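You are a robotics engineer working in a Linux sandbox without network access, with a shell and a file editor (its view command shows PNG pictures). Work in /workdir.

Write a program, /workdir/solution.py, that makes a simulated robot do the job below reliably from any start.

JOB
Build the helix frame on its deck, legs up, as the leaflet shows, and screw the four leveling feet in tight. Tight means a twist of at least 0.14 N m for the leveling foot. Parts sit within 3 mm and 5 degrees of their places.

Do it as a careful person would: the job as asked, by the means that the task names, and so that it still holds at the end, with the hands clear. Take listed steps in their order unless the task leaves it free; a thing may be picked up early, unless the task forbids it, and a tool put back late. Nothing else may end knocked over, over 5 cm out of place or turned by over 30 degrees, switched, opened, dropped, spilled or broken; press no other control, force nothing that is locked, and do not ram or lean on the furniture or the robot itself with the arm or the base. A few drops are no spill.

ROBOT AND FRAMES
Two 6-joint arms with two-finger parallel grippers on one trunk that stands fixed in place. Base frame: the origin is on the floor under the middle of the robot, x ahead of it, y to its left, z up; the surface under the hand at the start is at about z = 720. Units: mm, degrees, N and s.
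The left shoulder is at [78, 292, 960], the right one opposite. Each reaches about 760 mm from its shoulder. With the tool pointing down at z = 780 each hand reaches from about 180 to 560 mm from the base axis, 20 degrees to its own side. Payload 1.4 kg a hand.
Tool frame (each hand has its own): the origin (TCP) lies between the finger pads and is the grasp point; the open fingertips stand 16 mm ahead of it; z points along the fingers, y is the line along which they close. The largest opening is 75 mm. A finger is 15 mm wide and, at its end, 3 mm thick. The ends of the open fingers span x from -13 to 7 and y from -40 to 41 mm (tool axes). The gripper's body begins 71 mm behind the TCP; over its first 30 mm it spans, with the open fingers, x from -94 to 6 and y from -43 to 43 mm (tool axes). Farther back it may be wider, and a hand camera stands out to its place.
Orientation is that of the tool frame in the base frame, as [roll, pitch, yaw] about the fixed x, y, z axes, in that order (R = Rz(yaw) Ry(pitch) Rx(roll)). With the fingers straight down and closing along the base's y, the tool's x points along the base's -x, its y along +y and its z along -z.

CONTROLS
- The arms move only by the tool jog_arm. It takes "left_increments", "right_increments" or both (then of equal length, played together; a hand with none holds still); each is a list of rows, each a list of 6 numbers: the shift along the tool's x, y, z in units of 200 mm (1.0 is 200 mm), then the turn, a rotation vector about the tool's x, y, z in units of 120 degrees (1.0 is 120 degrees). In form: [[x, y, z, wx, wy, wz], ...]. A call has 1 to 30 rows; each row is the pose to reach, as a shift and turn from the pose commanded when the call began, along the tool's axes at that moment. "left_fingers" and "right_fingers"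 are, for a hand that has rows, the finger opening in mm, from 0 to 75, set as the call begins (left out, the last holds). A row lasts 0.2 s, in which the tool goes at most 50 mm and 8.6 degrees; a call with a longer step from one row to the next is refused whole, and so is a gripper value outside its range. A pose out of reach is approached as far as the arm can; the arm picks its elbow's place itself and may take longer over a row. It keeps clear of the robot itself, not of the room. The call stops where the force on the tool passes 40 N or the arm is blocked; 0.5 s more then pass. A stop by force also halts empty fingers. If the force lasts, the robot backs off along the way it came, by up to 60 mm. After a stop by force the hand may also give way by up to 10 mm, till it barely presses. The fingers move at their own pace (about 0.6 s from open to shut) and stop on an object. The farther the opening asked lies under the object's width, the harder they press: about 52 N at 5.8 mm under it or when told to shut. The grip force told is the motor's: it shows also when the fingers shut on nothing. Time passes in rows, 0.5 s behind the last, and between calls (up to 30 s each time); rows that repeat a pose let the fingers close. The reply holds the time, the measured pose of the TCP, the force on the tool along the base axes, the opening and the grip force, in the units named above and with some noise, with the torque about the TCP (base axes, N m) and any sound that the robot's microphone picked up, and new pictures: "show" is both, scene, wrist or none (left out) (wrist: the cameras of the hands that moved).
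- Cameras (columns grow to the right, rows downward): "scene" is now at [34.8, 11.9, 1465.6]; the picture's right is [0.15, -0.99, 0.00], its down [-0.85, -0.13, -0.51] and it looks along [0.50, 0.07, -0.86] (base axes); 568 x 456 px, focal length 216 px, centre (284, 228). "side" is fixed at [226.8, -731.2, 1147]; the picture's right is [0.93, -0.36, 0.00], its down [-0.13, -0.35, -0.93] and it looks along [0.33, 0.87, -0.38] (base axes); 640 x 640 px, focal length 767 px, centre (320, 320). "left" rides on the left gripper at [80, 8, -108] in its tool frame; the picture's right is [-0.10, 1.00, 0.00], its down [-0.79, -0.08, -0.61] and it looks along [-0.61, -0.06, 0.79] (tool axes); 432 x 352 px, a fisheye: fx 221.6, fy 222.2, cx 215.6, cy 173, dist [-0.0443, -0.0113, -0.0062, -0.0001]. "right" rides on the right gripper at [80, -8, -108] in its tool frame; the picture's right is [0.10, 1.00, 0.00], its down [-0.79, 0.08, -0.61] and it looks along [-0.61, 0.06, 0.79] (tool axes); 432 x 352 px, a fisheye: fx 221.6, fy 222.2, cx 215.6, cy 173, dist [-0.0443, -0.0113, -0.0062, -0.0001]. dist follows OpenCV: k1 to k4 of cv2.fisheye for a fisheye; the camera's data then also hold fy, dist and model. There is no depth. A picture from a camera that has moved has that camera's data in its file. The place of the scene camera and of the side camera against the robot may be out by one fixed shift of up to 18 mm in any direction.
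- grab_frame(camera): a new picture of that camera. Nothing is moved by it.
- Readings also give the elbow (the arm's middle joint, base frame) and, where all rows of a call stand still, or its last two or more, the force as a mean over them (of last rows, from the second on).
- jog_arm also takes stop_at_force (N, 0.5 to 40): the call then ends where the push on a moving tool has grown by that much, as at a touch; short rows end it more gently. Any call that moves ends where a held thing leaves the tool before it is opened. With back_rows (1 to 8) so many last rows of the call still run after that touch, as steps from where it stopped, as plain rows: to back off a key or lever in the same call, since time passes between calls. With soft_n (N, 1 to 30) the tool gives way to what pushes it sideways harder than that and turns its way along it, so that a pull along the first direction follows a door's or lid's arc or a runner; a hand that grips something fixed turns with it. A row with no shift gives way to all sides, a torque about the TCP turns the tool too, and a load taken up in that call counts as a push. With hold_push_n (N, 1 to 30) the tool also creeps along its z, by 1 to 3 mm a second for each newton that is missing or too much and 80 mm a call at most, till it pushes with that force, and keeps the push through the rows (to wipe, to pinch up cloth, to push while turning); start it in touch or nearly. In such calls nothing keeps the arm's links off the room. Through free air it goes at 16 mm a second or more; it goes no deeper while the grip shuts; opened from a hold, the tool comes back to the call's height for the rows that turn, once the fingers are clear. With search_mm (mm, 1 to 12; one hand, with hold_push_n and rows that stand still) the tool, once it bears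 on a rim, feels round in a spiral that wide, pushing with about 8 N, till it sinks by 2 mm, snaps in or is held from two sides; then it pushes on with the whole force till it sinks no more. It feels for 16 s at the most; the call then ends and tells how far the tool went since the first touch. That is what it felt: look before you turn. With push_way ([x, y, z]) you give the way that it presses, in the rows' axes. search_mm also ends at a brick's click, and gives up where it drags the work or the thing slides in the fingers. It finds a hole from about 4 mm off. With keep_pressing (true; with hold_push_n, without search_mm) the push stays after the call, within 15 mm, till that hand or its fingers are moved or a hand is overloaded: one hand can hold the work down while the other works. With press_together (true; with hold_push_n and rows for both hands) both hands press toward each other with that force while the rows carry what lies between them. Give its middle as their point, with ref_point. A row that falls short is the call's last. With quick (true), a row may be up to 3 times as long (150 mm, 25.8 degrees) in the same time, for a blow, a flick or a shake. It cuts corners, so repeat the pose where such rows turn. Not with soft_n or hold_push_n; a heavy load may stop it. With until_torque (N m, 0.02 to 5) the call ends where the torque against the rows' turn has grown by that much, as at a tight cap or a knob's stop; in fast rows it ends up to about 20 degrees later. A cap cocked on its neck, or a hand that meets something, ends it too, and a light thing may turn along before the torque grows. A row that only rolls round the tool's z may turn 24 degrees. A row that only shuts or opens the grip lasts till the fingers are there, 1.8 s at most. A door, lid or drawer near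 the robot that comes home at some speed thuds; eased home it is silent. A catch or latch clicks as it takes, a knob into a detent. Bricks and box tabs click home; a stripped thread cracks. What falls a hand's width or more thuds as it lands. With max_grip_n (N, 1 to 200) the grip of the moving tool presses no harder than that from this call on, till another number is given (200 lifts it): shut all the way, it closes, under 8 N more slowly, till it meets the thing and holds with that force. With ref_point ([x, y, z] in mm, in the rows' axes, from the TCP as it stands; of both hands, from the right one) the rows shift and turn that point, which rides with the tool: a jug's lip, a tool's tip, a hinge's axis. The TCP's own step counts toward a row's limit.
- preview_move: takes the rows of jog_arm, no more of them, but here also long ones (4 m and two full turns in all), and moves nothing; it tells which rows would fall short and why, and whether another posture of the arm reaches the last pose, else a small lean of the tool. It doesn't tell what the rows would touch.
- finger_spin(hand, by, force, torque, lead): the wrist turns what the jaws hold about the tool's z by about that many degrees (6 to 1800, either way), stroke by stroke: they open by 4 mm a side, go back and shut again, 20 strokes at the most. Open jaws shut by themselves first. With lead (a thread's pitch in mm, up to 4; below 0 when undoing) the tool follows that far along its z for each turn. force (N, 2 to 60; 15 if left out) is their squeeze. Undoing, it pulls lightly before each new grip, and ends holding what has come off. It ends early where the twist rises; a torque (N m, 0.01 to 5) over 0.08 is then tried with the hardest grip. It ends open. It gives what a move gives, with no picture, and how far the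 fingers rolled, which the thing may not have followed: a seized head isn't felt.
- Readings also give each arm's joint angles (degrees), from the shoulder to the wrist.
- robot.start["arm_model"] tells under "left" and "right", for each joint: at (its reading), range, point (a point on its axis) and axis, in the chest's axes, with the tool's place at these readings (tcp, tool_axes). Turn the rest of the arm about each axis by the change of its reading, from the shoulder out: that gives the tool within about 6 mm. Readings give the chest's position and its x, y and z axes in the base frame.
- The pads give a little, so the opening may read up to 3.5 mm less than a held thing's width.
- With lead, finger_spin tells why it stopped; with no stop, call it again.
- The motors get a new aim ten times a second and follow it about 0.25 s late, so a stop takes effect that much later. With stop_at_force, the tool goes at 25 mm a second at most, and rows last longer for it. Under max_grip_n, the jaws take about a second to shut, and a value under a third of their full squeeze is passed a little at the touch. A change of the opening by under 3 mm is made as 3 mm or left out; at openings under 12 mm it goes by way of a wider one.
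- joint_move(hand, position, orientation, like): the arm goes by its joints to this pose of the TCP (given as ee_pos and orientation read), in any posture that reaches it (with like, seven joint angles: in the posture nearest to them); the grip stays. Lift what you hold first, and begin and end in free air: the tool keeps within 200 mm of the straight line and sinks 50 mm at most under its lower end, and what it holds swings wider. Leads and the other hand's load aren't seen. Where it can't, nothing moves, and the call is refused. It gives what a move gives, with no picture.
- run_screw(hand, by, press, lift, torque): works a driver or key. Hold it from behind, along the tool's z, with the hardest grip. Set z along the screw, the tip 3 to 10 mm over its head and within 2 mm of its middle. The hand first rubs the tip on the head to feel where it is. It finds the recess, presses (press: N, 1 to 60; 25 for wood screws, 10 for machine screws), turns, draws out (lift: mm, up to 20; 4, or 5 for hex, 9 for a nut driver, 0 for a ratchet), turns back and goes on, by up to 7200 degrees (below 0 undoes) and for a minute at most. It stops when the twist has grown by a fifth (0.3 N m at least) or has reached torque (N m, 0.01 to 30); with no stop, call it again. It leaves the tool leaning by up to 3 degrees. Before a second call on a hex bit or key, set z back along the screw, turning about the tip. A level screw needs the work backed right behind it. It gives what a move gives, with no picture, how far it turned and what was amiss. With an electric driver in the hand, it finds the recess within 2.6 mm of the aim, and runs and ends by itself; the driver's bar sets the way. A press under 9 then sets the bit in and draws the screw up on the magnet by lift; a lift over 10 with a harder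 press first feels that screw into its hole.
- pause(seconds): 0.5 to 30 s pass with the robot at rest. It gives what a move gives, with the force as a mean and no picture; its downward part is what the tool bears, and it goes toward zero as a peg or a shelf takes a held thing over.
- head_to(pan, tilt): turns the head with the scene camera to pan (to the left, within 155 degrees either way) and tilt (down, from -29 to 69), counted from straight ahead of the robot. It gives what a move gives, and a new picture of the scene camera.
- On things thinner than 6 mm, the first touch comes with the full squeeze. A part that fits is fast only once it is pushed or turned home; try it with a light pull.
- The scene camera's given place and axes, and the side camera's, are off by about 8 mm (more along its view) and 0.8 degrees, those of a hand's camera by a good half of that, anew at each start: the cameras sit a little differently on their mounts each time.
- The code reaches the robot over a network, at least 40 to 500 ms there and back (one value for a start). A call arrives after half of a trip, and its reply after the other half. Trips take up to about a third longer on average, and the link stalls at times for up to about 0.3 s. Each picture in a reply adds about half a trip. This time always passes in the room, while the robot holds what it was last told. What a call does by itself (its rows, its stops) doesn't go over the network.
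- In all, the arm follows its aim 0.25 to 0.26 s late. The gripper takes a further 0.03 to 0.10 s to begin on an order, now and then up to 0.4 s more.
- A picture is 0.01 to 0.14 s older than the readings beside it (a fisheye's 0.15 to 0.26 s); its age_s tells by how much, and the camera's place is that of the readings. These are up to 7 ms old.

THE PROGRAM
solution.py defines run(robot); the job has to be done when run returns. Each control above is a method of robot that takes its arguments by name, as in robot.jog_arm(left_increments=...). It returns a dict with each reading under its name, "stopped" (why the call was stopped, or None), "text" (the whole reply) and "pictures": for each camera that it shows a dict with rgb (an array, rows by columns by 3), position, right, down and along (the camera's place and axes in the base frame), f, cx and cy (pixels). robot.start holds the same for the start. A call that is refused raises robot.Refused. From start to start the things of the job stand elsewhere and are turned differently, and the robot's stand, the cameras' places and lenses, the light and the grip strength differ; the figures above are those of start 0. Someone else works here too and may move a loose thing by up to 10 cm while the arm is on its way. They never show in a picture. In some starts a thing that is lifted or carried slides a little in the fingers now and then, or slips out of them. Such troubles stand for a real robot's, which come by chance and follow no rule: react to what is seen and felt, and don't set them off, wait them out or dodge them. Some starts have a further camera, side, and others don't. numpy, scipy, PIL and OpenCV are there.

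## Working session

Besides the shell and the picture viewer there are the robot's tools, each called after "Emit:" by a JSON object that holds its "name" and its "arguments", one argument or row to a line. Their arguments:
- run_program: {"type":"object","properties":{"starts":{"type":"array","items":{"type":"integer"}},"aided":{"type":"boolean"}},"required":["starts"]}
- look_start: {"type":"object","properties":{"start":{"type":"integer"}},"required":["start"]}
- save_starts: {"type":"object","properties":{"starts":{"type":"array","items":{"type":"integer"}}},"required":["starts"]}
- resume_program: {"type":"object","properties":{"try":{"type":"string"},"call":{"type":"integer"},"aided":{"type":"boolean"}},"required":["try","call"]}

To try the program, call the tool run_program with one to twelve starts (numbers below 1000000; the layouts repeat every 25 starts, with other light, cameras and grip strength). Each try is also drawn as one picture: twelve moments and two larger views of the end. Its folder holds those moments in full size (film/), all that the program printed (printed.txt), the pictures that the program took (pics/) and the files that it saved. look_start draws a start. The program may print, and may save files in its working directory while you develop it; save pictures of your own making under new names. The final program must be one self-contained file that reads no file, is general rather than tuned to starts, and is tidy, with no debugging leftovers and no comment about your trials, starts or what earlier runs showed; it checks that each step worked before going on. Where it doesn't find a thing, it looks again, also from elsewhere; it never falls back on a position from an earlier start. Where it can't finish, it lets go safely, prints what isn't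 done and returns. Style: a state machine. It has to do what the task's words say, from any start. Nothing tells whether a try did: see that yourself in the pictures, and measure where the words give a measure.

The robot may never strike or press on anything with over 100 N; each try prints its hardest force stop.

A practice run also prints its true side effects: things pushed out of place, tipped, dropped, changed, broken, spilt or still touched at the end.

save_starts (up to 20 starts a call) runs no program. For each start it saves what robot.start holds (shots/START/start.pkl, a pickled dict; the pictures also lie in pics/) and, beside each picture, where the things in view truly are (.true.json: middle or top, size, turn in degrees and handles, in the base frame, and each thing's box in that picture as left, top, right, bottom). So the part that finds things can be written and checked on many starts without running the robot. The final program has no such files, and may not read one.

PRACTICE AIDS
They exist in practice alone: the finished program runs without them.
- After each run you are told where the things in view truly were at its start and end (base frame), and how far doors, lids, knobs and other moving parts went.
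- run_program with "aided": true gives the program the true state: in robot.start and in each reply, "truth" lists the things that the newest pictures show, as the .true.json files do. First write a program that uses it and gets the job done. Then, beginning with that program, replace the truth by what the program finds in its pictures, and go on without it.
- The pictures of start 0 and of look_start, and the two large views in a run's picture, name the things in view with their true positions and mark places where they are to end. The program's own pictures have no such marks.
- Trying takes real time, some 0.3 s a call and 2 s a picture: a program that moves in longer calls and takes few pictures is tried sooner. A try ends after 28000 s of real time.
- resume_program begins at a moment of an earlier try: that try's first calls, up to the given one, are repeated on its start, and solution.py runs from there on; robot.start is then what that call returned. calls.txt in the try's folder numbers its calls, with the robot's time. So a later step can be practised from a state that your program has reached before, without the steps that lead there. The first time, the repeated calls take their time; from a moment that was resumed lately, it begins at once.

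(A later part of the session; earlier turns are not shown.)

```bash
cd /workdir/dev; cat src/10_geom.py src/20_shape.py src/25_parts.py src/30_view.py
```

```text
import collections
import functools
import itertools
import math

import cv2
import numpy as np
from scipy import ndimage
from scipy.spatial import cKDTree, distance
from scipy.spatial.transform import Rotation

# ---------------------------------------------------------------- geometry

EX, EY, EZ = np.eye(3)


def rot(vector):
    """Rotation matrix of a rotation vector given in degrees."""
    return cv2.Rodrigues(np.radians(np.asarray(vector, float)))[0]


def rotvec(matrix):
    """Rotation vector, in degrees, of a rotation matrix."""
    m = matrix
    v = np.array([m[2, 1] - m[1, 2], m[0, 2] - m[2, 0], m[1, 0] - m[0, 1]]) / 2
    sine, cosine = norm(v), (np.trace(m) - 1) / 2
    if sine < 1e-6:
        return np.degrees(v if cosine > 0 else cv2.Rodrigues(np.ascontiguousarray(m))[0].ravel())
    return v / sine * math.degrees(math.atan2(sine, cosine))


def from_euler(angles):
    return rot(angles[2] * EZ) @ rot(angles[1] * EY) @ rot(angles[0] * EX)


def to_euler(m):
    return np.degrees([math.atan2(m[2, 1], m[2, 2]), -math.asin(np.clip(m[2, 0], -1, 1)), math.atan2(m[1, 0], m[0, 0])])


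def norm(v):
    return math.sqrt(float(np.dot(v, v)))


def unit(v):
    return np.asarray(v, float) / (norm(v) + 1e-12)


def rigid(matrix=None, place=(0, 0, 0)):
    pose = np.eye(4)
    if matrix is not None:
        pose[:3, :3] = matrix
    pose[:3, 3] = place
    return pose


def shift(x=0.0, y=0.0, z=0.0):
    return rigid(None, (x, y, z))


def turn(x=0.0, y=0.0, z=0.0):
    return rigid(rot((x, y, z)))


def planar(x, y, z, yaw):
    return rigid(rot((0, 0, yaw)), (x, y, z))


def twist(six):
    return rigid(rot(six[3:6]), six[:3])


def inv(pose):
    return rigid(pose[:3, :3].T, -pose[:3, :3].T @ pose[:3, 3])


def carry(pose, points):
    return np.asarray(points, float) @ pose[:3, :3].T + pose[:3, 3]


def gap(start, goal):
    """Shift and turn from one pose to another, along the axes that both are given in."""
    return np.r_[goal[:3, 3] - start[:3, 3], rotvec(goal[:3, :3] @ start[:3, :3].T)]


def nudge(pose, six):
    """The pose shifted, and turned about its own origin, along the outer axes."""
    return rigid(rot(six[3:6]) @ pose[:3, :3], pose[:3, 3] + six[:3])


def between(start, goal, share):
    return nudge(start, gap(start, goal) * share)


def yaw_of(pose):
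    return math.degrees(math.atan2(pose[1, 0], pose[0, 0]))


def wrap(angle, period=360.0):
    return (angle + period / 2) % period - period / 2


def carry_all(poses, points):
    """The points under each of many poses."""
    return points @ np.swapaxes(poses[..., :3, :3], -1, -2) + poses[..., None, :3, 3]


def aligned(pose, axis):
    """The pose, turned the shortest way till its z lies along axis."""
    hinge = np.cross(pose[:3, 2], axis)
    angle = math.degrees(math.atan2(norm(hinge), pose[:3, 2] @ axis))
    return nudge(pose, np.r_[0, 0, 0, (unit(hinge) if norm(hinge) > 1e-6 else pose[:3, 0]) * angle])


def down(place, yaw=0.0, tilt=0.0):
    """A tool pose with the fingers pointing down, tilted about their closing line."""
    return rigid(rot((0, 0, yaw)) @ rot((0, 180 - tilt, 0)), place)


def square_up(matrix):
    u, _, vt = np.linalg.svd(np.asarray(matrix, float))
    return u @ vt
# ---------------------------------------------------------------- shapes

ORANGE = (0.8, 0.0, -0.6)  # colour directions in which a top face stands out
LIGHT = (0.45, 0.8, 0.4)


def box(x, y, z):
    return [[min(x), min(y), min(z)], [max(x), max(y), max(z)]]


def corners(block):
    return np.array(list(itertools.product(*np.transpose(block))), float)


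def span(middle, size):
    return middle - size / 2, middle + size / 2


def within(points, boxes, margin=0.0):
    if not len(boxes):
        return np.zeros(len(points), bool)
    p = points[:, None]
    return ((p > boxes[:, 0] - margin) & (p < boxes[:, 1] + margin)).all(2).any(1)


class Shape:
    """A body made of boxes less holes, with points spread along its outer edges."""

    black = False

    def __init__(self, boxes, holes=(), step=4.0, tint=LIGHT, keep=None, extras=()):
        self.boxes = np.array(boxes, float).reshape(-1, 2, 3)
        self.blocks = np.array([corners(block) for block in [*boxes, *extras]])
        self.holes = np.array(holes, float).reshape(-1, 2, 3)
        found = [np.zeros((0, 12))]
        for low, high in [*self.boxes, *self.holes]:
            for axis in range(3):
                found += self._edges_along(low, high, axis, step)
        rows = np.unique(np.vstack(found).round(3), axis=0)
        if keep is not None:
            rows = rows[keep(rows[:, :3], rows[:, 3:6], rows[:, 6:9])]
        self.points, self.along, self.face, self.flank = (rows[:, i:i + 3] for i in (0, 3, 6, 9))
        self.tint = np.broadcast_to(tint(self.points) if callable(tint) else tint, self.points.shape)
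        self.signed = self.face[:, 2] > 0.5
        self.whole = self
        self.skin = np.vstack([np.linspace(a, b, 2 + int(norm(b - a) / 15)) for block in self.blocks
                               for a, b in itertools.combinations(block, 2) if (a != b).sum() == 1])

    def solid(self, points):
        return within(points, self.boxes) & ~within(points, self.holes)

    def _edges_along(self, low, high, axis, step):
        """Rows of point, direction and the normals of both faces; a top face comes first."""
        a, b = [i for i in (2, 1, 0) if i != axis]
        eye = np.eye(3)
        length = high[axis] - low[axis]
        count = max(1, round(length / step))
        signs = list(itertools.product((1, -1), repeat=2))
        out = []
        for at_a, at_b in itertools.product((low[a], high[a]), (low[b], high[b])):
            p = np.zeros((count, 3))
            p[:, axis] = low[axis] + (np.arange(count) + 0.5) * length / count
            p[:, a], p[:, b] = at_a, at_b
            filled = np.array([self.solid(p + 0.05 * (i * eye[a] + j * eye[b])) for i, j in signs])
            for (i, j), here in zip(signs, filled):
                q = p[here & (filled.sum(0) == 1)]
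                out.append(np.hstack([q, np.tile([*eye[axis], *(-i * eye[a]), *(-j * eye[b])], (len(q), 1))]))
        return out

    def hides(self, eye, points):
        """Which points lie behind this body as seen from eye, all in its own frame."""
        ray = points - eye
        reach = np.linalg.norm(ray, axis=1)
        ray = ray / reach[:, None]
        ray[abs(ray) < 1e-9] = 1e-9

        def crossing(boxes, grow):
            t0 = (boxes[:, 0] - grow - eye) / ray[:, None]
            t1 = (boxes[:, 1] + grow - eye) / ray[:, None]
            return np.minimum(t0, t1).max(2), np.maximum(t0, t1).min(2)

        enter, leave = crossing(self.boxes, -0.1)
        leave = np.minimum(leave, reach[:, None] - 0.5)
        hit = (enter < leave) & (leave > 0)
        if len(self.holes):
            h_in, h_out = crossing(self.holes, 0.1)
            hit &= ~((h_in[:, None] <= enter[..., None]) & (h_out[:, None] >= leave[..., None])).any(2)
        return hit.any(1)


class Outline:
    """Edge points given one by one: each on the rim of a face, with the flank pointing off it."""

    def __init__(self, points, along, face, flank, tint, black=False):
        self.points = np.asarray(points, float)
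        self.along, self.face, self.flank, self.tint = (
            np.broadcast_to(np.asarray(a, float), self.points.shape) for a in (along, face, flank, tint))
        self.signed = np.ones(len(self.points), bool)
        self.black = black

    @staticmethod
    def hides(eye, points):
        return np.zeros(len(points), bool)
# ---------------------------------------------------------------- the parts of the kit

TABLE = 720.0
DECK_TOP = 9.0
FRAME_TOP = DECK_TOP + 40
LONG_ROWS, CROSS_ROWS = (-105.0, 0.0, 105.0), (-135.0, 0.0, 135.0)
POCKETS = [(x, y) for x in (-118.0, 118.0) for y in (-88.0, 88.0)]
LEG_HEIGHT, LEG_WIDTH = 100.0, 24.0
JOIST_WIDTH = 9.0
RACK_FLOOR = 6.0
HEAD, HEAD_RADIUS, STUD, STUD_RADIUS = 13.5, 15.0, 12.0, 4.0  # a foot's origin is the middle of its head
THREAD = 5.0  # how high a foot stands over its seat before it is turned


def top_edges(points, along, face):
    return face[:, 2] > 0.5


def make_deck():
    boxes = [box(span(0, 330), span(0, 270), (0, DECK_TOP))]
    for i, j in itertools.product((1, -1), repeat=2):
        boxes += [box((i * 96.5, i * 105.5), (j * 66.5, j * 99), (DECK_TOP, 41)),
                  box((i * 105.5, i * 129), (j * 66.5, j * 75.5), (DECK_TOP, 41))]
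    slots = [box(span(x, 30.4), span(y, 9.3), (-1, DECK_TOP + 0.01)) for x in (-60, 60) for y in LONG_ROWS]
    return Shape(boxes, slots, 3.0, lambda p: np.where(p[:, 2:] < 20, ORANGE, (0, 0.6, 0.8)), top_edges)


def make_joist(long):
    """A joist along x, with the origin in the middle of its top. Among other wood only its top shows well."""
    thick = span(0, JOIST_WIDTH)
    if long:
        boxes = [box(span(0, 320), thick, (-40, 0))] + [box(span(x, 30), thick, (-47, -40)) for x in (-60, 60)]
        notches = [box(span(x, 9.6), (-6, 6), (-20, 1)) for x in CROSS_ROWS]
    else:
        boxes = [box(span(0, 260), thick, (-40, 0))]
        notches = [box(span(x, 9.6), (-6, 6), (-41, -20)) for x in LONG_ROWS]
    joist = Shape(boxes, notches, 3.0, keep=lambda points, along, face: points[:, 2] > -0.1)
    joist.whole = Shape(boxes, notches, 3.0)
    return joist


DECK = make_deck()
LONG_JOIST, CROSS_JOIST = make_joist(True), make_joist(False)
LEG = Shape([box(span(0, LEG_WIDTH), span(0, LEG_WIDTH), (-LEG_HEIGHT, 0))], step=2.5)
FOOT = Shape([box(span(0, a), span(0, b), span(0, HEAD)) for a, b in ((30, 12), (23, 23), (12, 30))]
             + [box(span(0, 2 * STUD_RADIUS), span(0, 2 * STUD_RADIUS), (-HEAD / 2 - STUD, 0))],
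             keep=lambda p, along, face: np.zeros(len(p), bool))
JOIST_RACK = Shape([box(span(0, 340), span(0, 250), (0, RACK_FLOOR))], step=5.0, tint=ORANGE, keep=top_edges,
                   extras=[box(span(x, 20), span(0, 250), (0, 28)) for x in (-90, 90)])
LEG_RACK = Shape([box(span(0, 280), span(0, 200), (0, RACK_FLOOR)),
                  box(span(0, 260), span(-50, 50), (RACK_FLOOR, 22)),
                  box(span(0, 260), span(50, 24), (RACK_FLOOR, 22))],
                 step=4.0, tint=lambda p: np.where(p[:, 2:] < 10, ORANGE, LIGHT), keep=top_edges)
JOIST_BERTHS = [("long joist" if i < 3 else "cross joist", shift(0, 42 * i - 105, 55)) for i in range(6)]
LEG_BERTHS = [shift(x, -50, RACK_FLOOR + LEG_HEIGHT) for x in (-105, -35, 35, 105)]

# ---------------------------------------------------------------- the gripper

FINGER_Z = [-52, -45, -30, -15, -10, -5, 5, 14]
FINGER_THICKNESS = [23.85, 21.3, 15.0, 8.65, 7.0, 6.2, 4.4, 2.75]
FINGER_FRONT = 6.5


def make_finger(side):
    """What the hand's camera sees of a finger's outline, with the pad at y = 0."""
    z = np.arange(13.5, -52, -1.5)
    outer = np.c_[z * 0 + FINGER_FRONT, side * np.interp(z, FINGER_Z, FINGER_THICKNESS), z]
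    back = np.linspace((-12.7, 0, 6), (-27.8, 0, -16), 22)
    tip = np.linspace((FINGER_FRONT, side * 0.6, 14.6), (FINGER_FRONT, side * 1.4, 14.6), 3)
    lines = [(outer, EX, side * EY), (back, -side * EY, (-0.82, 0, 0.57)), (tip, EX, EZ)]
    along = np.vstack([np.gradient(line, axis=0) for line, _, _ in lines])
    face, flank = (np.vstack([np.tile(entry[i], (len(entry[0]), 1)) for entry in lines]) for i in (1, 2))
    along /= np.linalg.norm(along, axis=1)[:, None]
    return Outline(np.vstack([outer, back, tip]), along, face, flank, (-0.7, -0.55, -0.4), black=True)


FINGERS = {side: make_finger(side) for side in (1, -1)}


def make_hand_points():
    """Points on the surface of one finger (pad at y = 0, outer side toward +y) and of the body."""
    z = np.array([16, 12, 7, 2, -4, -10, -17, -24, -31, -38, -44, -50, -60, -70])
    back = np.interp(z, [-70, -60, -48, -42, -30, -16, 6, 16], [-55, -102, -102, -80, -55, -33, -15, -8])
    thick = np.interp(z, FINGER_Z, FINGER_THICKNESS)
    finger = [(x, y, h) for h, b, t in zip(z, back, thick)
              for x in np.linspace(7, b, 2 + int((7 - b) / 10)) for y in np.linspace(0, t, 2 + int(t / 10))]
    body = [(x, y, h) for x in np.linspace(-94, 6, 6) for y in np.linspace(-46, 46, 6) for h in (-71, -100)]
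    camera = [(x, y, h) for x in (72, 90, 108) for y in (-24, 0, 24) for h in (-98, -132)]
    stalk = [(x, 0, -116) for x in (10, 30, 50)]
    wrist = [(-44 + 32 * math.cos(a), 32 * math.sin(a), h) for a in np.arange(8) * math.pi / 4
             for h in (-125, -155, -190)]
    return np.array(finger, float), np.array(body + camera + stalk + wrist, float)


FINGER_POINTS, BODY_POINTS = make_hand_points()


def hand_points(opening):
    finger = FINGER_POINTS + (0, opening / 2, 0)
    return np.vstack([finger, finger * (1, -1, 1), BODY_POINTS])


def mask_hand(view, tool, opening):
    """Takes the hand that carries the camera out of the usable part of its picture."""
    mask = np.zeros(view.usable.shape, np.uint8)
    finger = FINGER_POINTS + (0, opening / 2, 0)
    body = np.array([(x, y, z) for x in (8, -94) for y in np.linspace(-52, 52, 5) for z in (-64, -150)])
    for points in (finger, finger * (1, -1, 1), body):
        pixels = view.pixels(carry(tool, points))
        cv2.fillConvexPoly(mask, cv2.convexHull(np.rint(pixels).astype(np.int32)), 1)
    view.open = view.inside & (cv2.dilate(mask, np.ones((5, 5), np.uint8)) == 0)
    view.usable = view.usable & view.open


def mask_arm(view, joints, tool, opening):
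    """Takes an arm that stands between the camera and the table out of the usable part of a picture."""
    limbs = np.vstack([np.linspace(a, b, 12) for a, b in zip(joints[:4], joints[1:5])])
    hand = carry(tool, hand_points(opening))
    points = carry(inv(view.pose), np.vstack([limbs, hand]))
    radii = np.r_[np.full(len(limbs), 50), np.where(hand_points(opening)[:, 2] > -65, 5, 14)]
    mask = np.zeros(view.usable.shape, np.uint8)
    for point, pixel, radius in zip(points, view.project(points), radii):
        if point[2] > 30:
            cv2.circle(mask, tuple(int(v) for v in pixel), math.ceil(view.focal[0] * radius / point[2]), 1, -1)
    view.usable, view.open = view.usable & (mask == 0), view.open & (mask == 0)
# ---------------------------------------------------------------- pictures

class View:
    """One picture with its lens and the camera pose that came with it."""

    def __init__(self, picture):
        self.rgb = np.asarray(picture["rgb"])
        self.image = cv2.GaussianBlur(self.rgb.astype(np.float32), (0, 0), 0.6)
        self.focal = np.array([picture["f"], picture.get("fy", picture["f"])], float)
        self.centre = np.array([picture["cx"], picture["cy"]], float)
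        self.dist = picture.get("dist")
        axes = np.array([picture["right"], picture["down"], picture["along"]], float).T
        self.given = rigid(square_up(axes), picture["position"])
        self.pose = self.given
        self.inside = np.zeros(self.rgb.shape[:2], bool)
        self.inside[3:-3, 3:-3] = True
        if self.dist is not None:
            rows, columns = np.indices(self.inside.shape)
            self.inside &= np.hypot(columns - self.centre[0], rows - self.centre[1]) < 0.95 * self.focal[0]
        self.usable = self.open = self.inside & ~self._robot()

    def _robot(self):
        """The robot's large black parts, and the black corners of a fisheye picture."""
        top = self.image.max(2)
        chroma = top - self.image.min(2)
        white = np.percentile(top, 90)
        dark = ((top < 0.42 * white) & (chroma < 0.3 * top + 4)).astype(np.uint8)
        dark = cv2.morphologyEx(dark, cv2.MORPH_OPEN, np.ones((2, 2), np.uint8))
        _, labels, stats, _ = cv2.connectedComponentsWithStats(dark)
        large = stats[:, cv2.CC_STAT_AREA] > 2500
        large[0] = False
        return cv2.dilate(large[labels].astype(np.uint8), np.ones((7, 7), np.uint8)) > 0

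    def _bend(self, angle):
        t = angle * angle
        k = self.dist
        return angle * (1 + t * (k[0] + t * (k[1] + t * (k[2] + t * k[3]))))

    def project(self, points):
        """Pixels of points given in the camera's frame."""
        xy, z = points[..., :2], points[..., 2:]
        if self.dist is None:
            return xy / np.maximum(z, 1.0) * self.focal + self.centre
        radius = np.linalg.norm(xy, axis=-1, keepdims=True) + 1e-9
        angle = np.arctan2(radius, z)
        bent = self._bend(np.minimum(angle, 1.3)) + np.maximum(angle - 1.3, 0)
        return xy * bent / radius * self.focal + self.centre

    def rays(self, pixels):
        """Unit directions of pixels, in the camera's frame."""
        xy = (np.asarray(pixels, float) - self.centre) / self.focal
        radius = np.linalg.norm(xy, axis=-1, keepdims=True) + 1e-9
        angle = np.arctan(radius)
        if self.dist is not None:
            grid = np.linspace(0, 1.3, 400)
            angle = np.interp(radius, self._bend(grid), grid)
        return np.concatenate([xy / radius * np.sin(angle), np.cos(angle)], -1)

    def pixels(self, points):
        """Pixels of points given in the base frame."""
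        return self.project(carry(inv(self.pose), points))

    def on_level(self, pixels, z):
        """Where the rays of these pixels meet the level z."""
        ray = self.rays(pixels) @ self.pose[:3, :3].T
        eye = self.pose[:3, 3]
        return eye + ray * (z - eye[2]) / np.minimum(ray[..., 2:], -1e-3)

    def sample(self, pixels, image=None):
        image = self.image if image is None else image
        flat = np.asarray(pixels, np.float32).reshape(-1, 2)
        padded = np.zeros((-(-max(len(flat), 1) // 512) * 512, 2), np.float32)
        padded[:len(flat)] = flat
        out = cv2.remap(image, padded.reshape(-1, 512, 2), None, cv2.INTER_LINEAR, borderMode=cv2.BORDER_REPLICATE)
        return out.reshape(-1, *image.shape[2:])[:len(flat)].reshape(*np.shape(pixels)[:-1], *image.shape[2:])

    def clear(self, pixels, mask=None):
        mask = self.usable if mask is None else mask
        p = np.rint(pixels).astype(int)
        inside = (p >= 0).all(-1) & (p[..., 0] < mask.shape[1]) & (p[..., 1] < mask.shape[0])
        return inside & mask[p[..., 1].clip(0, mask.shape[0] - 1), p[..., 0].clip(0, mask.shape[1] - 1)]


# ---------------------------------------------------------------- fitting shapes to edges

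class Trace:
    """The edge points of one shape that a view shows, and where the picture has them."""

    def __init__(self, view, bodies, index):
        shape, pose = bodies[index][:2]
        self.view, self.index, self.pose = view, index, pose
        self.weight = bodies[index][2]
        eye = inv(pose)[:3, 3]
        sight = eye - shape.points
        sight /= np.linalg.norm(sight, axis=1)[:, None]
        face, flank = (sight * shape.face).sum(1), (sight * shape.flank).sum(1)
        pixels = view.project(carry(pose, shape.points))
        self.mask = view.inside if shape.black else view.usable
        pick = np.flatnonzero(((face > 0.1) | (flank > 0.1)) & view.clear(pixels, self.mask))
        for other, other_pose, _ in bodies:
            if len(pick) and not shape.black:
                into = inv(other_pose) @ pose
                pick = pick[~other.hides(carry(into, eye), carry(into, shape.points[pick]))]
        points = shape.points[pick]
        tangent = view.project(carry(pose, points + shape.along[pick])) - pixels[pick]
        scale = np.linalg.norm(tangent, axis=1) + 1e-9
        tangent /= scale[:, None]
        normal = tangent[:, ::-1] * (1, -1)
        outward = ((view.project(carry(pose, points + shape.flank[pick])) - pixels[pick]) * normal).sum(1)
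        self.normal = normal * np.where(outward < 0, -1, 1)[:, None]
        self.tangent, self.points, self.pick, self.shape = tangent, points, pick, shape
        self.signed = shape.signed[pick] & ((face[pick] > 0.1) | shape.black)
        self.tint = shape.tint[pick]
        self.trust = np.where(self.signed, 1.0, 0.5) * np.clip(scale / 0.7, 0.15, 1.0)
        self.start = pixels[pick]

    def scan(self, reach):
        """Edge strength along each point's normal, in steps of half a pixel."""
        steps = np.arange(-2 * reach - 2, 2 * reach + 3) / 2
        line = self.start[:, None] + steps[:, None] * self.normal[:, None]
        profile = sum(self.view.sample(line + side * self.tangent[:, None]) for side in (-1.2, 0, 1.2)) / 3
        drop = (profile[:, :-2] - profile[:, 2:]) / (profile[:, 1:-1].mean(2, keepdims=True) + 25)
        raw = profile[:, :-2] - profile[:, 2:]
        signed = self.signed[:, None]
        self.sharp = np.where(signed, (raw * self.tint[:, None]).sum(2), np.linalg.norm(raw, axis=2))
        self.strength = np.where(signed, (drop * self.tint[:, None]).sum(2), np.linalg.norm(drop, axis=2))
        self.strength = np.maximum(self.strength, 0) * self.view.clear(line[:, 1:-1], self.mask)
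        self.steps = steps[1:-1]

    def match(self, reach):
        """Picks the likeliest edge within reach pixels of each point."""
        self.scan(reach)
        s = self.sharp
        peak = (s[:, 1:-1] >= s[:, :-2]) & (s[:, 1:-1] > s[:, 2:])
        strength = np.minimum(self.strength[:, 1:-1], 0.25) * peak
        best = (strength * np.exp(-0.5 * (self.steps[1:-1] / (0.7 * reach)) ** 2)).argmax(1)
        rows = np.arange(len(s))
        a, b, c = (s[rows, best + i] for i in range(3))
        self.offset = self.steps[best + 1] + 0.25 * (a - c) / np.minimum(a - 2 * b + c, -1e-6)
        self.quality = np.clip((strength[rows, best] - 0.025) / 0.1, 0, 1)
        self.offset[self.quality == 0] = 0

    def sensitivity(self):
        """Pixels that each point moves along its normal as the shape shifts and turns (mm, degrees)."""
        seen = carry(self.pose, self.points)
        slope = np.array([((self.view.project(seen + 0.01 * axis) - self.start) * self.normal).sum(1) / 0.01
                          for axis in np.eye(3)]).T
        return np.hstack([slope, np.radians(np.cross(seen - self.pose[:3, 3], slope))])


class Fit:
    """Fits parameters so that shapes lie on the edges that one or more views show.

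    layout(x) gives, for each view, a list of (shape, pose in the camera's frame, weight); a
    shape of weight 0 only hides others. sigma is how far each parameter is likely to be from 0.
    """

    def __init__(self, views, layout, sigma, start=None):
        self.views, self.layout = views, layout
        self.sigma = np.array(sigma, float)
        self.x = np.zeros(len(sigma)) if start is None else np.array(start, float)
        self.motions = None

    def _trace(self):
        self.traces = [(v, Trace(view, bodies, i))
                       for v, (view, bodies) in enumerate(zip(self.views, self.layout(self.x)))
                       for i, body in enumerate(bodies) if body[2] > 0]

    def _jacobian(self):
        if self.motions is None:
            scenes = [self.layout(self.x + step) for step in np.eye(len(self.x)) * 0.01]
            self.motions = [np.array([gap(t.pose, scene[v][t.index][1]) for scene in scenes]).T / 0.01
                            for v, t in self.traces]
        return np.vstack([t.sensitivity() @ motion for (_, t), motion in zip(self.traces, self.motions)])

    def _joined(self, name):
        return np.concatenate([getattr(t, name) for _, t in self.traces])

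    def refine(self, reaches=(6, 4, 3, 2, 2)):
        self.motions = None
        for reach in reaches:
            self._trace()
            for _, trace in self.traces:
                trace.match(reach)
            jacobian, offset = self._jacobian(), self._joined("offset")
            base = np.concatenate([t.quality * t.trust * t.weight for _, t in self.traces])
            step = np.zeros(len(self.x))
            for width in np.geomspace(0.6 * reach, 0.22 * reach, 5):
                weight = base / (1 + ((offset - jacobian @ step) / width) ** 2) ** 2
                self.normal = jacobian.T @ (jacobian * weight[:, None]) + np.diag(self.sigma ** -2)
                step = np.linalg.solve(self.normal, jacobian.T @ (weight * offset) - self.x / self.sigma ** 2)
            self.x = self.x + step
            rest = np.split(offset - jacobian @ step, np.cumsum([len(t.points) for _, t in self.traces])[:-1])
            for (_, trace), residual in zip(self.traces, rest):
                trace.residual = residual
                trace.good = (abs(residual) < 0.8) & (trace.quality > 0.15)
        self.spread = np.sqrt(np.diag(np.linalg.inv(self.normal)))
        return self

    def support(self, index=None, view=None):
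        """The share of the visible edge that was found where it should be, and its amount."""
        chosen = [t for v, t in self.traces if index in (None, t.index) and view in (None, v)]
        found = sum((t.trust * t.good).sum() for t in chosen)
        return found / (sum(t.trust.sum() for t in chosen) + 1e-6), found

    def search(self, scale=1.0, reach=24, seeds=3, draws=1500):
        """Looks for the best fit within about scale times sigma of the present parameters."""
        self._trace()
        for _, trace in self.traces:
            trace.scan(reach)
        trust = np.concatenate([t.trust * t.weight for _, t in self.traces]).astype(np.float32)
        if len(trust) < 10:
            return self.refine((2,))
        strength = np.minimum(self._joined("strength"), 0.15)
        jacobian = (2 * self._jacobian()).astype(np.float32)
        rng = np.random.default_rng(0)
        few = rng.permutation(len(trust))[:400]
        strength, jacobian, trust = strength[few], jacobian[few], trust[few]
        rows, middle = np.arange(len(few))[:, None], strength.shape[1] // 2
        sigma = self.sigma * scale

        def scores(steps, blur):
            table = ndimage.gaussian_filter1d(ndimage.maximum_filter1d(strength, int(blur) + 1), blur, mode="constant")
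            table[:, [0, -1]] = 0
            at = np.rint(jacobian @ steps.T.astype(np.float32) + middle).astype(int).clip(0, 2 * middle)
            return trust @ table[rows, at] / trust.sum() - 0.0005 * ((steps / sigma) ** 2).sum(1)

        steps = rng.normal(size=(draws, len(sigma))) * sigma
        steps[0] = 0
        for blur in (6.0, 4.0, 3.0, 2.0):
            steps = steps[np.argsort(-scores(steps, blur))[:draws // 25]]
            shape = np.linalg.inv(jacobian.T @ jacobian / (len(few) * blur ** 2) + np.diag(sigma ** -2.0))
            jitter = rng.normal(size=(len(steps) * 24, len(sigma))) @ np.linalg.cholesky(shape).T * 0.6
            steps = np.vstack([steps, np.repeat(steps, 24, axis=0) + jitter])
        starts = []
        for step in steps[np.argsort(-scores(steps, 2.0))]:
            if all(np.std(jacobian @ (step - other)) > 5 for other in starts):
                starts.append(step)
            if len(starts) == seeds:
                break
        origin, results = self.x, []
        for step in starts:
            self.x = origin + step
            share, amount = self.refine((5, 3, 2)).support()
            results.append((share * amount ** 0.5, self.x))
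        self.x = max(results, key=lambda result: result[0])[1]
        return self.refine((3, 2, 2))
```

```bash
cd /workdir/dev; cat src/40_kin.py src/50_world.py src/55_survey.py src/60_arm.py
```

```text
# ---------------------------------------------------------------- arm kinematics

JOINTS = [0, 1, 3, 4, 5, 6]  # of the seven readings, those that belong to real joints


class Chain:
    """Kinematics of one arm: a turning base, three hinges in one plane and a two-axis wrist."""

    def __init__(self, model, chest):
        self.at = np.array(model["at"])[JOINTS]
        self.axes = np.array([unit(model["axis"][i]) for i in JOINTS])
        self.points = np.array(model["point"])[JOINTS] + chest
        self.limits = np.array(model["range"])[JOINTS]
        self.home = rigid(square_up(np.array(model["tool_axes"]).T), np.array(model["tcp"]) + chest)
        self.sign = round(self.axes[0, 2])
        tool, points, _ = self.links([0, 0, 90, 0, 90, 0])
        self.base = np.array([*points[0, :2], points[1, 2]])
        self.shoulder = points[1, 0] - points[0, 0]
        self.upper = points[2, 2] - points[1, 2]
        fore = points[3] - points[2]
        self.fore, self.crook = norm(fore), math.degrees(math.atan2(fore[2], fore[0]))
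        self.wrist = points[4, 0] - points[3, 0]
        self.centre = carry(inv(tool), [points[4, 0], points[3, 1], points[3, 2]])

    def links(self, angles):
        """The tool's pose, and a point and the axis of each joint."""
        pose, points, axes = np.eye(4), [], []
        for point, axis, angle in zip(self.points, self.axes, np.asarray(angles) - self.at):
            points.append(carry(pose, point))
            axes.append(pose[:3, :3] @ axis)
            matrix = rot(axis * angle)
            pose = pose @ rigid(matrix, point - matrix @ point)
        return pose @ self.home, np.array(points), np.array(axes)

    def pose(self, angles):
        return self.links(angles)[0]

    def jacobian(self, angles):
        tool, points, axes = self.links(angles)
        return np.vstack([np.radians(np.cross(axes, tool[:3, 3] - points)).T, axes.T])

    def sharpen(self, angles, pose):
        """The coarsely rounded joint readings, refined by the tool's pose as read."""
        jacobian = self.jacobian(angles)
        return angles + np.linalg.solve(jacobian.T @ jacobian + np.eye(6), jacobian.T @ gap(self.pose(angles), pose))

    def weight(self, angles):
        """Roughly the torque, in N m, that the arm's own weight puts on each joint."""
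        tool, points, axes = self.links(angles)
        centres = np.array([points[0], (points[1] + points[2]) / 2, (points[2] + points[3]) / 2,
                            (points[3] + points[4]) / 2, points[5], carry(tool, (-44, 0, -85))])
        mass = np.triu(np.tile([0, 1.5, 1.0, 0.45, 0.4, 0.6], (6, 1)))
        lever = mass @ centres - mass.sum(1)[:, None] * points
        return 9.81e-3 * (lever[:, 0] * axes[:, 1] - lever[:, 1] * axes[:, 0])

    def solve(self, poses):
        """Joint angles for tool poses, and the length of arm that is left to stretch."""
        x, y, z = np.moveaxis(poses[..., :3, :3] @ self.centre + poses[..., :3, 3] - self.base, -1, 0)
        swing = np.arctan2(y, x)
        c, s = np.cos(swing)[..., None], np.sin(swing)[..., None]
        ahead, aside = c * poses[..., 0, :3] + s * poses[..., 1, :3], c * poses[..., 1, :3] - s * poses[..., 0, :3]
        dip = np.arctan2(-poses[..., 2, 2], ahead[..., 2])
        side = np.arcsin(np.clip(aside[..., 2], -1, 1))
        roll = np.arctan2(aside[..., 0], aside[..., 1])
        out = np.hypot(x, y) - self.shoulder - self.wrist * np.cos(dip)
        up = z + self.wrist * np.sin(dip)
        stretch = np.hypot(out, up)
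        cosine = (stretch ** 2 - self.upper ** 2 - self.fore ** 2) / (2 * self.upper * self.fore)
        bend = np.arccos(np.clip(cosine, -1, 1))
        lean = np.arctan2(out, up) - np.arctan2(self.fore * np.sin(bend), self.upper + self.fore * np.cos(bend))
        angles = np.stack([self.sign * swing, lean, bend, dip - lean - bend, -self.sign * side, self.sign * roll], -1)
        return np.degrees(angles) + (0, 0, self.crook, 90 - self.crook, 90, 0), self.upper + self.fore - stretch

    def room(self, angles, spare):
        """How far, roughly in degrees, a posture is from limits and awkward ones (below 0: out of reach)."""
        ends = np.minimum(angles - self.limits[:, 0], self.limits[:, 1] - angles).min(-1)
        return np.minimum(np.minimum(ends, spare / 2), 72 - abs(angles[..., 4] - 90))
# ---------------------------------------------------------------- what is known about the scene

HANDS = ("left", "right")
BASES = ("deck", "joist rack", "leg rack")
SAG = np.array([0, 0.08, 0.05, 0.7, 0.3, 0.3])  # degrees that each joint yields per N m, unseen by its motor
PLAY = np.array([0.9, 0.9, 0.9, 0.25, 0.25, 0.25])  # error of the tool's pose that is new at each place
DOUBTS = {
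    **{(hand, key): sigma for hand in HANDS for key, sigma in (
        ("zero", [1.0, 1.2, 1.2, 2.4, 1.8, 1.8]), ("sag", [0, 0.08, 0.15, 0.3, 0.3, 0.3]), ("base", [10, 6, 4]),
        ("mount", [4, 4, 4.5, 0.3, 0.3, 0.3]), ("play", PLAY))},
    "scene": [8, 8, 8, 0.6, 0.6, 0.6],
    **{base: [0, 0, 0] for base in BASES},
}


class Item:
    """A shape with its pose in a parent frame: the deck, a rack or a hand."""

    def __init__(self, kind, shape, parent, pose):
        self.kind, self.shape, self.parent, self.pose = kind, shape, parent, pose
        self.seat = None  # the seat on the deck that it stands in
        self.width = 0.0  # the opening at which the fingers took it
        self.views = []
        self.done = self.lost = False


class World:
    """A Kalman filter over the arms' errors, the cameras' mounts and the places of deck and racks."""

    def __init__(self, start):
        ends = np.cumsum([len(sigma) for sigma in DOUBTS.values()])
        self.slots = {key: slice(end - len(sigma), end) for (key, sigma), end in zip(DOUBTS.items(), ends)}
        self.mean = np.zeros(ends[-1])
        self.cov = np.diag(np.concatenate(list(DOUBTS.values())) ** 2)
        self.chains = {hand: Chain(start["arm_model"][hand], np.array(start["chest position"])) for hand in HANDS}
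        self.angles, self.openings, self.items = {}, {}, []
        self.read(start)
        self.mounts = {hand: inv(self.chains[hand].pose(self.angles[hand])) @ View(start["pictures"][hand]).given
                       for hand in HANDS}
        self.scene_camera = View(start["pictures"]["scene"]).given

    def read(self, reply):
        for hand in HANDS:
            angles = self.chains[hand].sharpen(np.array(reply[hand + "_joint angles"])[JOINTS],
                                               rigid(from_euler(reply[hand + "_orientation"]), reply[hand + "_ee_pos"]))
            kept = math.exp(-norm(angles - self.angles.get(hand, angles)) / 15)
            at = self.slots[hand, "play"]
            self.mean[at] *= kept
            self.cov[at] *= kept
            self.cov[:, at] *= kept
            self.cov[at, at] += np.diag(PLAY ** 2 * (1.03 - kept ** 2))
            self.angles[hand], self.openings[hand] = angles, reply[hand + "_opening"]

    def place(self, base, pose, sigma=(10, 10, 2)):
        at = self.slots[base]
        self.mean[at] = pose[0, 3], pose[1, 3], yaw_of(pose)
        self.cov[at] = self.cov[:, at] = 0
        self.loosen(base, sigma)

    def loosen(self, base, sigma):
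        self.cov[self.slots[base], self.slots[base]] += np.diag(np.square(sigma, dtype=float))

    def _bent(self, hand, angles, state):
        sag = (SAG + state[self.slots[hand, "sag"]]) * self.chains[hand].weight(angles)
        return state[self.slots[hand, "zero"]] + sag

    def _offset(self, hand, state):
        return state[self.slots[hand, "play"]] + np.r_[state[self.slots[hand, "base"]], 0, 0, 0]

    def tool(self, hand, angles=None, state=None):
        """The true pose of the tool at these readings."""
        angles = self.angles[hand] if angles is None else angles
        state = self.mean if state is None else state
        return nudge(self.chains[hand].pose(angles + self._bent(hand, angles, state)), self._offset(hand, state))

    def joints(self, hand):
        return self.chains[hand].links(self.angles[hand])[1] + self.mean[self.slots[hand, "base"]]

    def held(self, hand):
        return next((item for item in self.items if item.parent == hand), None)

    def _solved(self, hand, poses):
        offset, poses = self._offset(hand, self.mean), np.array(poses)
        poses[..., :3, :3] = rot(-offset[3:]) @ poses[..., :3, :3]
        poses[..., :3, 3] -= offset[:3]
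        return self.chains[hand].solve(poses)

    def readings(self, hand, pose):
        """The joint readings at which the tool truly has this pose."""
        angles = self._solved(hand, pose)[0]
        return angles - self._bent(hand, angles, self.mean)

    def room(self, hand, poses):
        """How easily the arm reaches each of these poses (below 0: not at all)."""
        angles, spare = self._solved(hand, poses)
        angles = angles - self.mean[self.slots[hand, "zero"]]
        chain = self.chains[hand]
        return np.minimum(chain.room(angles, spare), angles[..., 2] - chain.crook - 12)

    def frame(self, name, state=None):
        state = self.mean if state is None else state
        if name in HANDS:
            return self.tool(name, state=state)
        if name in BASES:
            x, y, yaw = state[self.slots[name]]
            return planar(x, y, TABLE, yaw)
        if name == "scene camera":
            return nudge(self.scene_camera, state[self.slots["scene"]])
        if name == "table":
            return shift(z=TABLE)
        hand = name.split()[0]
        return self.tool(hand, state=state) @ nudge(self.mounts[hand], state[self.slots[hand, "mount"]])

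    def pose(self, item):
        return self.frame(item.parent) @ item.pose

    def attach(self, item, parent):
        item.pose, item.parent = inv(self.frame(parent)) @ self.pose(item), parent

    def view(self, reply, camera):
        view = View(reply["pictures"][camera])
        view.camera = camera
        if camera == "scene":
            self.scene_camera = view.given
        view.pose = self.frame(camera + " camera")
        for hand in HANDS:
            if hand == camera:
                mask_hand(view, self.tool(hand), self.openings[hand])
            else:
                mask_arm(view, self.joints(hand), self.tool(hand), self.openings[hand])
        return view

    def _sensitivity(self, names):
        """How the named frames shift and turn with the state."""
        blocks = []
        for name in names:
            block, pose, owner = np.zeros((6, len(self.mean))), self.frame(name), name.replace(" camera", "")
            for key, at in self.slots.items():
                if owner in (key, key[0]):
                    for i in range(at.start, at.stop):
                        state = self.mean.copy()
                        state[i] += 0.01
                        block[:, i] = gap(pose, self.frame(name, state)) / 0.01
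            blocks.append(block)
        return np.vstack(blocks)

    def _cast(self, view, free):
        """The items that matter in a view, each with the shape to trace and the weight of its edges."""
        cast = []
        for item in self.items:
            points = carry(self.pose(item), item.shape.skin)
            if item in free or not item.lost and view.clear(view.pixels(points), view.inside).any():
                near = view.camera == "scene" or np.linalg.norm(points - view.pose[:3, 3], axis=1).min() < 330
                weight = 1.0 if item in free or item.parent == "deck" else 0.5 * near * (item.parent in BASES)
                shape = item.shape if item.parent in BASES else item.shape.whole
                cast.append((item, shape, weight * (len(shape.points) > 0)))
        if view.camera in HANDS and not self.held(view.camera) and self.openings[view.camera] > 15:
            cast += [(Item("finger", finger, view.camera, shift(y=side * self.openings[view.camera] / 2)), finger, 0.3)
                     for side, finger in FINGERS.items()]
        return cast

    def observe(self, views, free=None, wide=False):
        """Fits all that the views show. free maps items to how far their own poses may be off.

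        Returns the fit, with share[item] and amount[item]; the estimate changes only if it is sound.
        """
        free = free or {}
        casts = [self._cast(view, free) for view in views]
        names = sorted({view.camera + " camera" for view in views} | {role[0].parent for cast in casts for role in cast})
        poses = [self.frame(name) for name in names]
        link = self._sensitivity(names)
        variance, modes = np.linalg.eigh(link @ self.cov @ link.T)
        modes, variance = modes[:, variance > 1e-5], variance[variance > 1e-5]
        count, root = len(variance), modes * np.sqrt(variance)

        def own_pose(item, x):
            if item not in free:
                return item.pose
            at = count + 6 * list(free).index(item)
            return item.pose @ twist(x[at:at + 6] * free[item])

        def layout(x):
            frames = dict(zip(names, map(nudge, poses, (root @ x[:count]).reshape(-1, 6))))
            eyes = [inv(frames[view.camera + " camera"]) for view in views]
            return [[(shape, eye @ frames[item.parent] @ own_pose(item, x), weight) for item, shape, weight in cast]
                    for eye, cast in zip(eyes, casts)]

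        fit = Fit(views, layout, np.ones(count + 6 * len(free)))
        if wide or fit.refine().support(view=0)[0] < 0.72:
            fit.x[:] = 0
            fit.search(1.3, 30 if wide else 16)
        share, amount = fit.support(view=0)
        fit.sound = share > 0.55 and amount > 60
        fit.share, fit.amount = {}, {}
        for item in self.items:
            traces = [t for v, t in fit.traces if casts[v][t.index][0] is item]
            fit.amount[item] = sum((t.trust * t.good).sum() for t in traces)
            fit.share[item] = fit.amount[item] / (sum(t.trust.sum() for t in traces) + 1e-6)
        if fit.sound:
            gain = self.cov @ link.T @ modes / np.sqrt(variance)
            self.mean += gain @ fit.x[:count]
            self.cov += gain @ (np.linalg.inv(fit.normal)[:count, :count] - np.eye(count)) @ gain.T
            for item, pose in [(item, own_pose(item, fit.x)) for item in free]:
                item.pose = pose if fit.share[item] > 0.4 else item.pose
            for view in views:
                view.pose = self.frame(view.camera + " camera")
        return fit
# ---------------------------------------------------------------- finding things in the scene picture

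CELL = 4.0
GRID = np.stack(np.meshgrid(np.arange(120, 900, CELL), np.arange(-720, 720, CELL), indexing="ij"), -1)
OUTLINES = {"deck": (330, 270), "joist rack": (340, 250), "leg rack": (280, 200)}


def top_view(view, z):
    """The picture as from straight above the level z, with grey things made grey."""
    pixels = view.pixels(np.dstack([GRID, np.full(GRID.shape[:2], z)]))
    image = view.sample(pixels) + 1.0
    middle = image[(abs(GRID[..., 0] - 620) < 270) & (abs(GRID[..., 1]) < 420)]
    middle = middle[middle.sum(1) > 0.6 * np.median(middle.sum(1))]
    warmth = middle[:, 0] / middle[:, 2]
    return image / np.median(middle[warmth < np.percentile(warmth, 45)], axis=0), view.clear(pixels)


def woodiness(image):
    return np.clip(((image[..., 0] - image[..., 2]) / image.sum(2) - 0.05) / 0.07, 0, 1).astype(np.float32)


def rectangles(wood, size, count):
    """The poses at which a rectangle of this size best covers wood and little of what is round it."""
    offsets = np.stack(np.meshgrid(*[np.arange(-58, 59) * CELL] * 2, indexing="ij"), -1)
    yaws, scores = np.arange(-90, 90, 5), []
    for yaw in yaws:
        outside = (abs(offsets @ rot((0, 0, yaw))[:2, :2]) - np.array(size) / 2).max(2)
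        inner, ring = outside < 0, (outside >= 0) & (outside < 14)
        kernel = (inner / inner.sum() - 0.7 * ring / ring.sum()).astype(np.float32)
        scores.append(cv2.filter2D(wood, -1, kernel, borderType=cv2.BORDER_CONSTANT))
    scores, found = np.array(scores), []
    for _ in range(count):
        k, i, j = np.unravel_index(scores.argmax(), scores.shape)
        found.append(planar(*GRID[i, j], TABLE, yaws[k]))
        scores[np.ix_(abs(wrap(yaws - yaws[k], 180)) < 25, abs(GRID[:, 0, 0] - GRID[i, j, 0]) < 35,
                      abs(GRID[0, :, 1] - GRID[i, j, 1]) < 35)] = -1
    return found


def locate(view, base, items):
    """The pose of the deck or a rack that carries these items, and how well it fits."""
    image, _ = top_view(view, TABLE + 12)
    eye, best = inv(view.pose), (0.0, None)
    for guess in rectangles(woodiness(image), OUTLINES[base], 9):
        for start in (guess, guess @ turn(z=180))[:1 if base == "deck" else 2]:
            def place(x):
                return start @ planar(x[0], x[1], x[2], x[3])

            def layout(x):
                return [[(item.shape, eye @ place(x) @ item.pose, 1.0) for item in items]]

            fit = Fit([view], layout, [14, 14, 4, 3]).search(reach=14, seeds=2, draws=600)
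            share, amount = fit.support()
            inner = [t.good.mean() for _, t in fit.traces if len(t.good) > 20]
            score = min(share, np.mean(inner or [0])) * min(1.0, amount / 60)
            if score > best[0]:
                best = score, place(fit.x)
    return best[1], best[0]


def table_edge(view, deck):
    """How far ahead of the robot the table begins, in front of the deck."""
    image, clear = top_view(view, TABLE)
    corners = carry(deck, [(x, y, 0) for x in (-165, 165) for y in (-135, 135)])
    near = int((corners[:, 0].min() - 14 - GRID[0, 0, 0]) / CELL)
    columns = abs(GRID[0, :, 1] - deck[1, 3]) < 110
    strip = np.median(image[near::-1, columns], axis=1)
    level = np.median(strip[:3], axis=0)
    other = (abs(np.log(strip / level)).max(1) > 0.3) | ~clear[near::-1, columns].any(1)
    return GRID[near, 0, 0] - CELL * (other.argmax() if other.any() else near) + CELL / 2
# ---------------------------------------------------------------- moving an arm

SHAKE = np.array([0.3, 1.2, -1.1, 1.0, 0.6, 0.7])  # a swing, in degrees, that just frees each joint from its friction
DRAG = np.array([0.25, 0.9, 0.3, 0.55, 0.5, 0.35])  # how far friction holds each joint behind its aim
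CALM = [*np.linspace(1.6, 0.6, 13), 0]  # swings that die away


class Arm:
    """Sends rows to one arm, and keeps track of the joint angles that its motors aim at."""

    def __init__(self, robot, world, hand):
        self.robot, self.world, self.hand = robot, world, hand
        self.chain = world.chains[hand]
        self.aim, self.sure = world.angles[hand], False
        self.droop = np.array([0, -0.08, -0.25, 0.15, 0, 0])
        self.reply = robot.start

    @property
    def angles(self):
        return self.world.angles[self.hand]

    @property
    def tool(self):
        return self.world.tool(self.hand)

    @property
    def opening(self):
        return self.world.openings[self.hand]

    def take(self, reply):
        self.reply = reply
        self.world.read(reply)
        if reply["stopped"]:
            self.aim, self.sure = self.angles, False
        return reply

    def jump(self, angles):
        """A move by the joints in free air, after which the aim is known exactly."""
        pose = self.chain.pose(angles)
        reply = self.robot.joint_move(hand=self.hand, position=pose[:3, 3].tolist(),
                                      orientation=to_euler(pose[:3, :3]).tolist(), like=np.insert(angles, 2, 0).tolist())
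        self.aim, self.sure = angles, True
        return self.take(reply)

    def rows(self, aims):
        back = inv(self.chain.pose(self.aim))
        steps = [back @ self.chain.pose(aim) for aim in aims]
        return [[*(step[:3, 3] / 200).tolist(), *(rotvec(step[:3, :3]) / 120).tolist()] for step in steps]

    def spaced(self, aims, most):
        """The aims, with more between them wherever a step would exceed most (mm, degrees)."""
        out, last = [], self.aim
        for aim in aims:
            for count in itertools.count(1):
                poses = [self.chain.pose(q) for q in np.linspace(last, aim, count + 1)]
                steps = np.array([gap(a, b) for a, b in zip(poses, poses[1:])]).reshape(-1, 2, 3)
                if (np.linalg.norm(steps, axis=2) < most).all():
                    break
            out += list(np.linspace(last, aim, count + 1)[1:])
            last = aim
        return out

    def play(self, aims, fingers=None, show=False, **options):
        aims = self.spaced(aims, (44, 20 if options.get("quick") else 8.2))
        if fingers is not None:
            options[self.hand + "_fingers"] = float(fingers)
        for first in range(0, len(aims), 30):
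            part = aims[first:first + 30]
            if show and first + 30 >= len(aims):
                options["show"] = "wrist"
            options[self.hand + "_increments"] = self.rows(part)
            reply = self.robot.jog_arm(**options)
            self.aim = part[-1]
            if self.take(reply)["stopped"]:
                break
        return self.reply

    def aims(self, poses):
        return [self.world.readings(self.hand, pose) + self.droop for pose in poses]

    def shaken(self, poses, sizes=1.2):
        """Aims that swing about these poses, so that friction leaves no joint behind."""
        sizes = np.broadcast_to(sizes, len(poses)) * (-1) ** np.arange(len(poses))
        return [aim + SHAKE * size for aim, size in zip(self.aims(poses), sizes)]

    def led(self, poses):
        """Aims that run ahead of these poses by as much as friction holds each joint back."""
        aims = np.array(self.aims(poses))
        return list(aims + DRAG * np.tanh(np.gradient(aims, axis=0) / 0.15))

    def line(self, goal, step=12.0, start=None):
        """An even number of poses along the straight way from the tool, or from start, to goal."""
        start = self.tool if start is None else start
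        way = gap(start, goal)
        count = 2 * max(1, math.ceil(max(norm(way[:3]) / step, norm(way[3:]) / 5) / 2))
        return [nudge(start, way * (k + 1) / count) for k in range(count)]

    def slide(self, goal, step=8.0, **options):
        """Goes straight to a pose, shaking itself free of friction, and stands still there."""
        line = self.line(goal, step)
        return self.play(self.shaken(line + [goal] * 2, [1.2] * len(line) + [0, 0]), **options)

    def settle(self, goal, step=6.0, **options):
        """Goes straight to a pose in free air, comes to rest on it, and learns how far the arm droops there."""
        line = self.line(goal, step) if norm(gap(self.tool, goal)[:3]) > step else []
        reply = self.play(self.shaken(line + [goal] * len(CALM), [1.2] * len(line) + CALM), **options)
        miss = self.world.readings(self.hand, goal) - self.angles
        if abs(miss).max() < 1.0:
            self.droop = self.droop + 0.35 * miss
        return reply

    def relax(self):
        """Takes the aim back to where the tool is, so that it neither pushes nor pulls."""
        return self.play(self.shaken([self.tool] * 5, [1.2, 1.0, 0.8, 0.6, 0]))

    def grip(self, opening, **options):
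        return self.play([self.aim] * 3, fingers=opening, **options)

    def torque(self, point):
        """The torque, in N m, that acts on the tool about the plumb line through a point."""
        lever = (self.tool[:3, 3] - point) / 1000
        return self.reply[self.hand + "_torque"][2] + np.cross(lever, self.reply[self.hand + "_contact_force"])[2]
```

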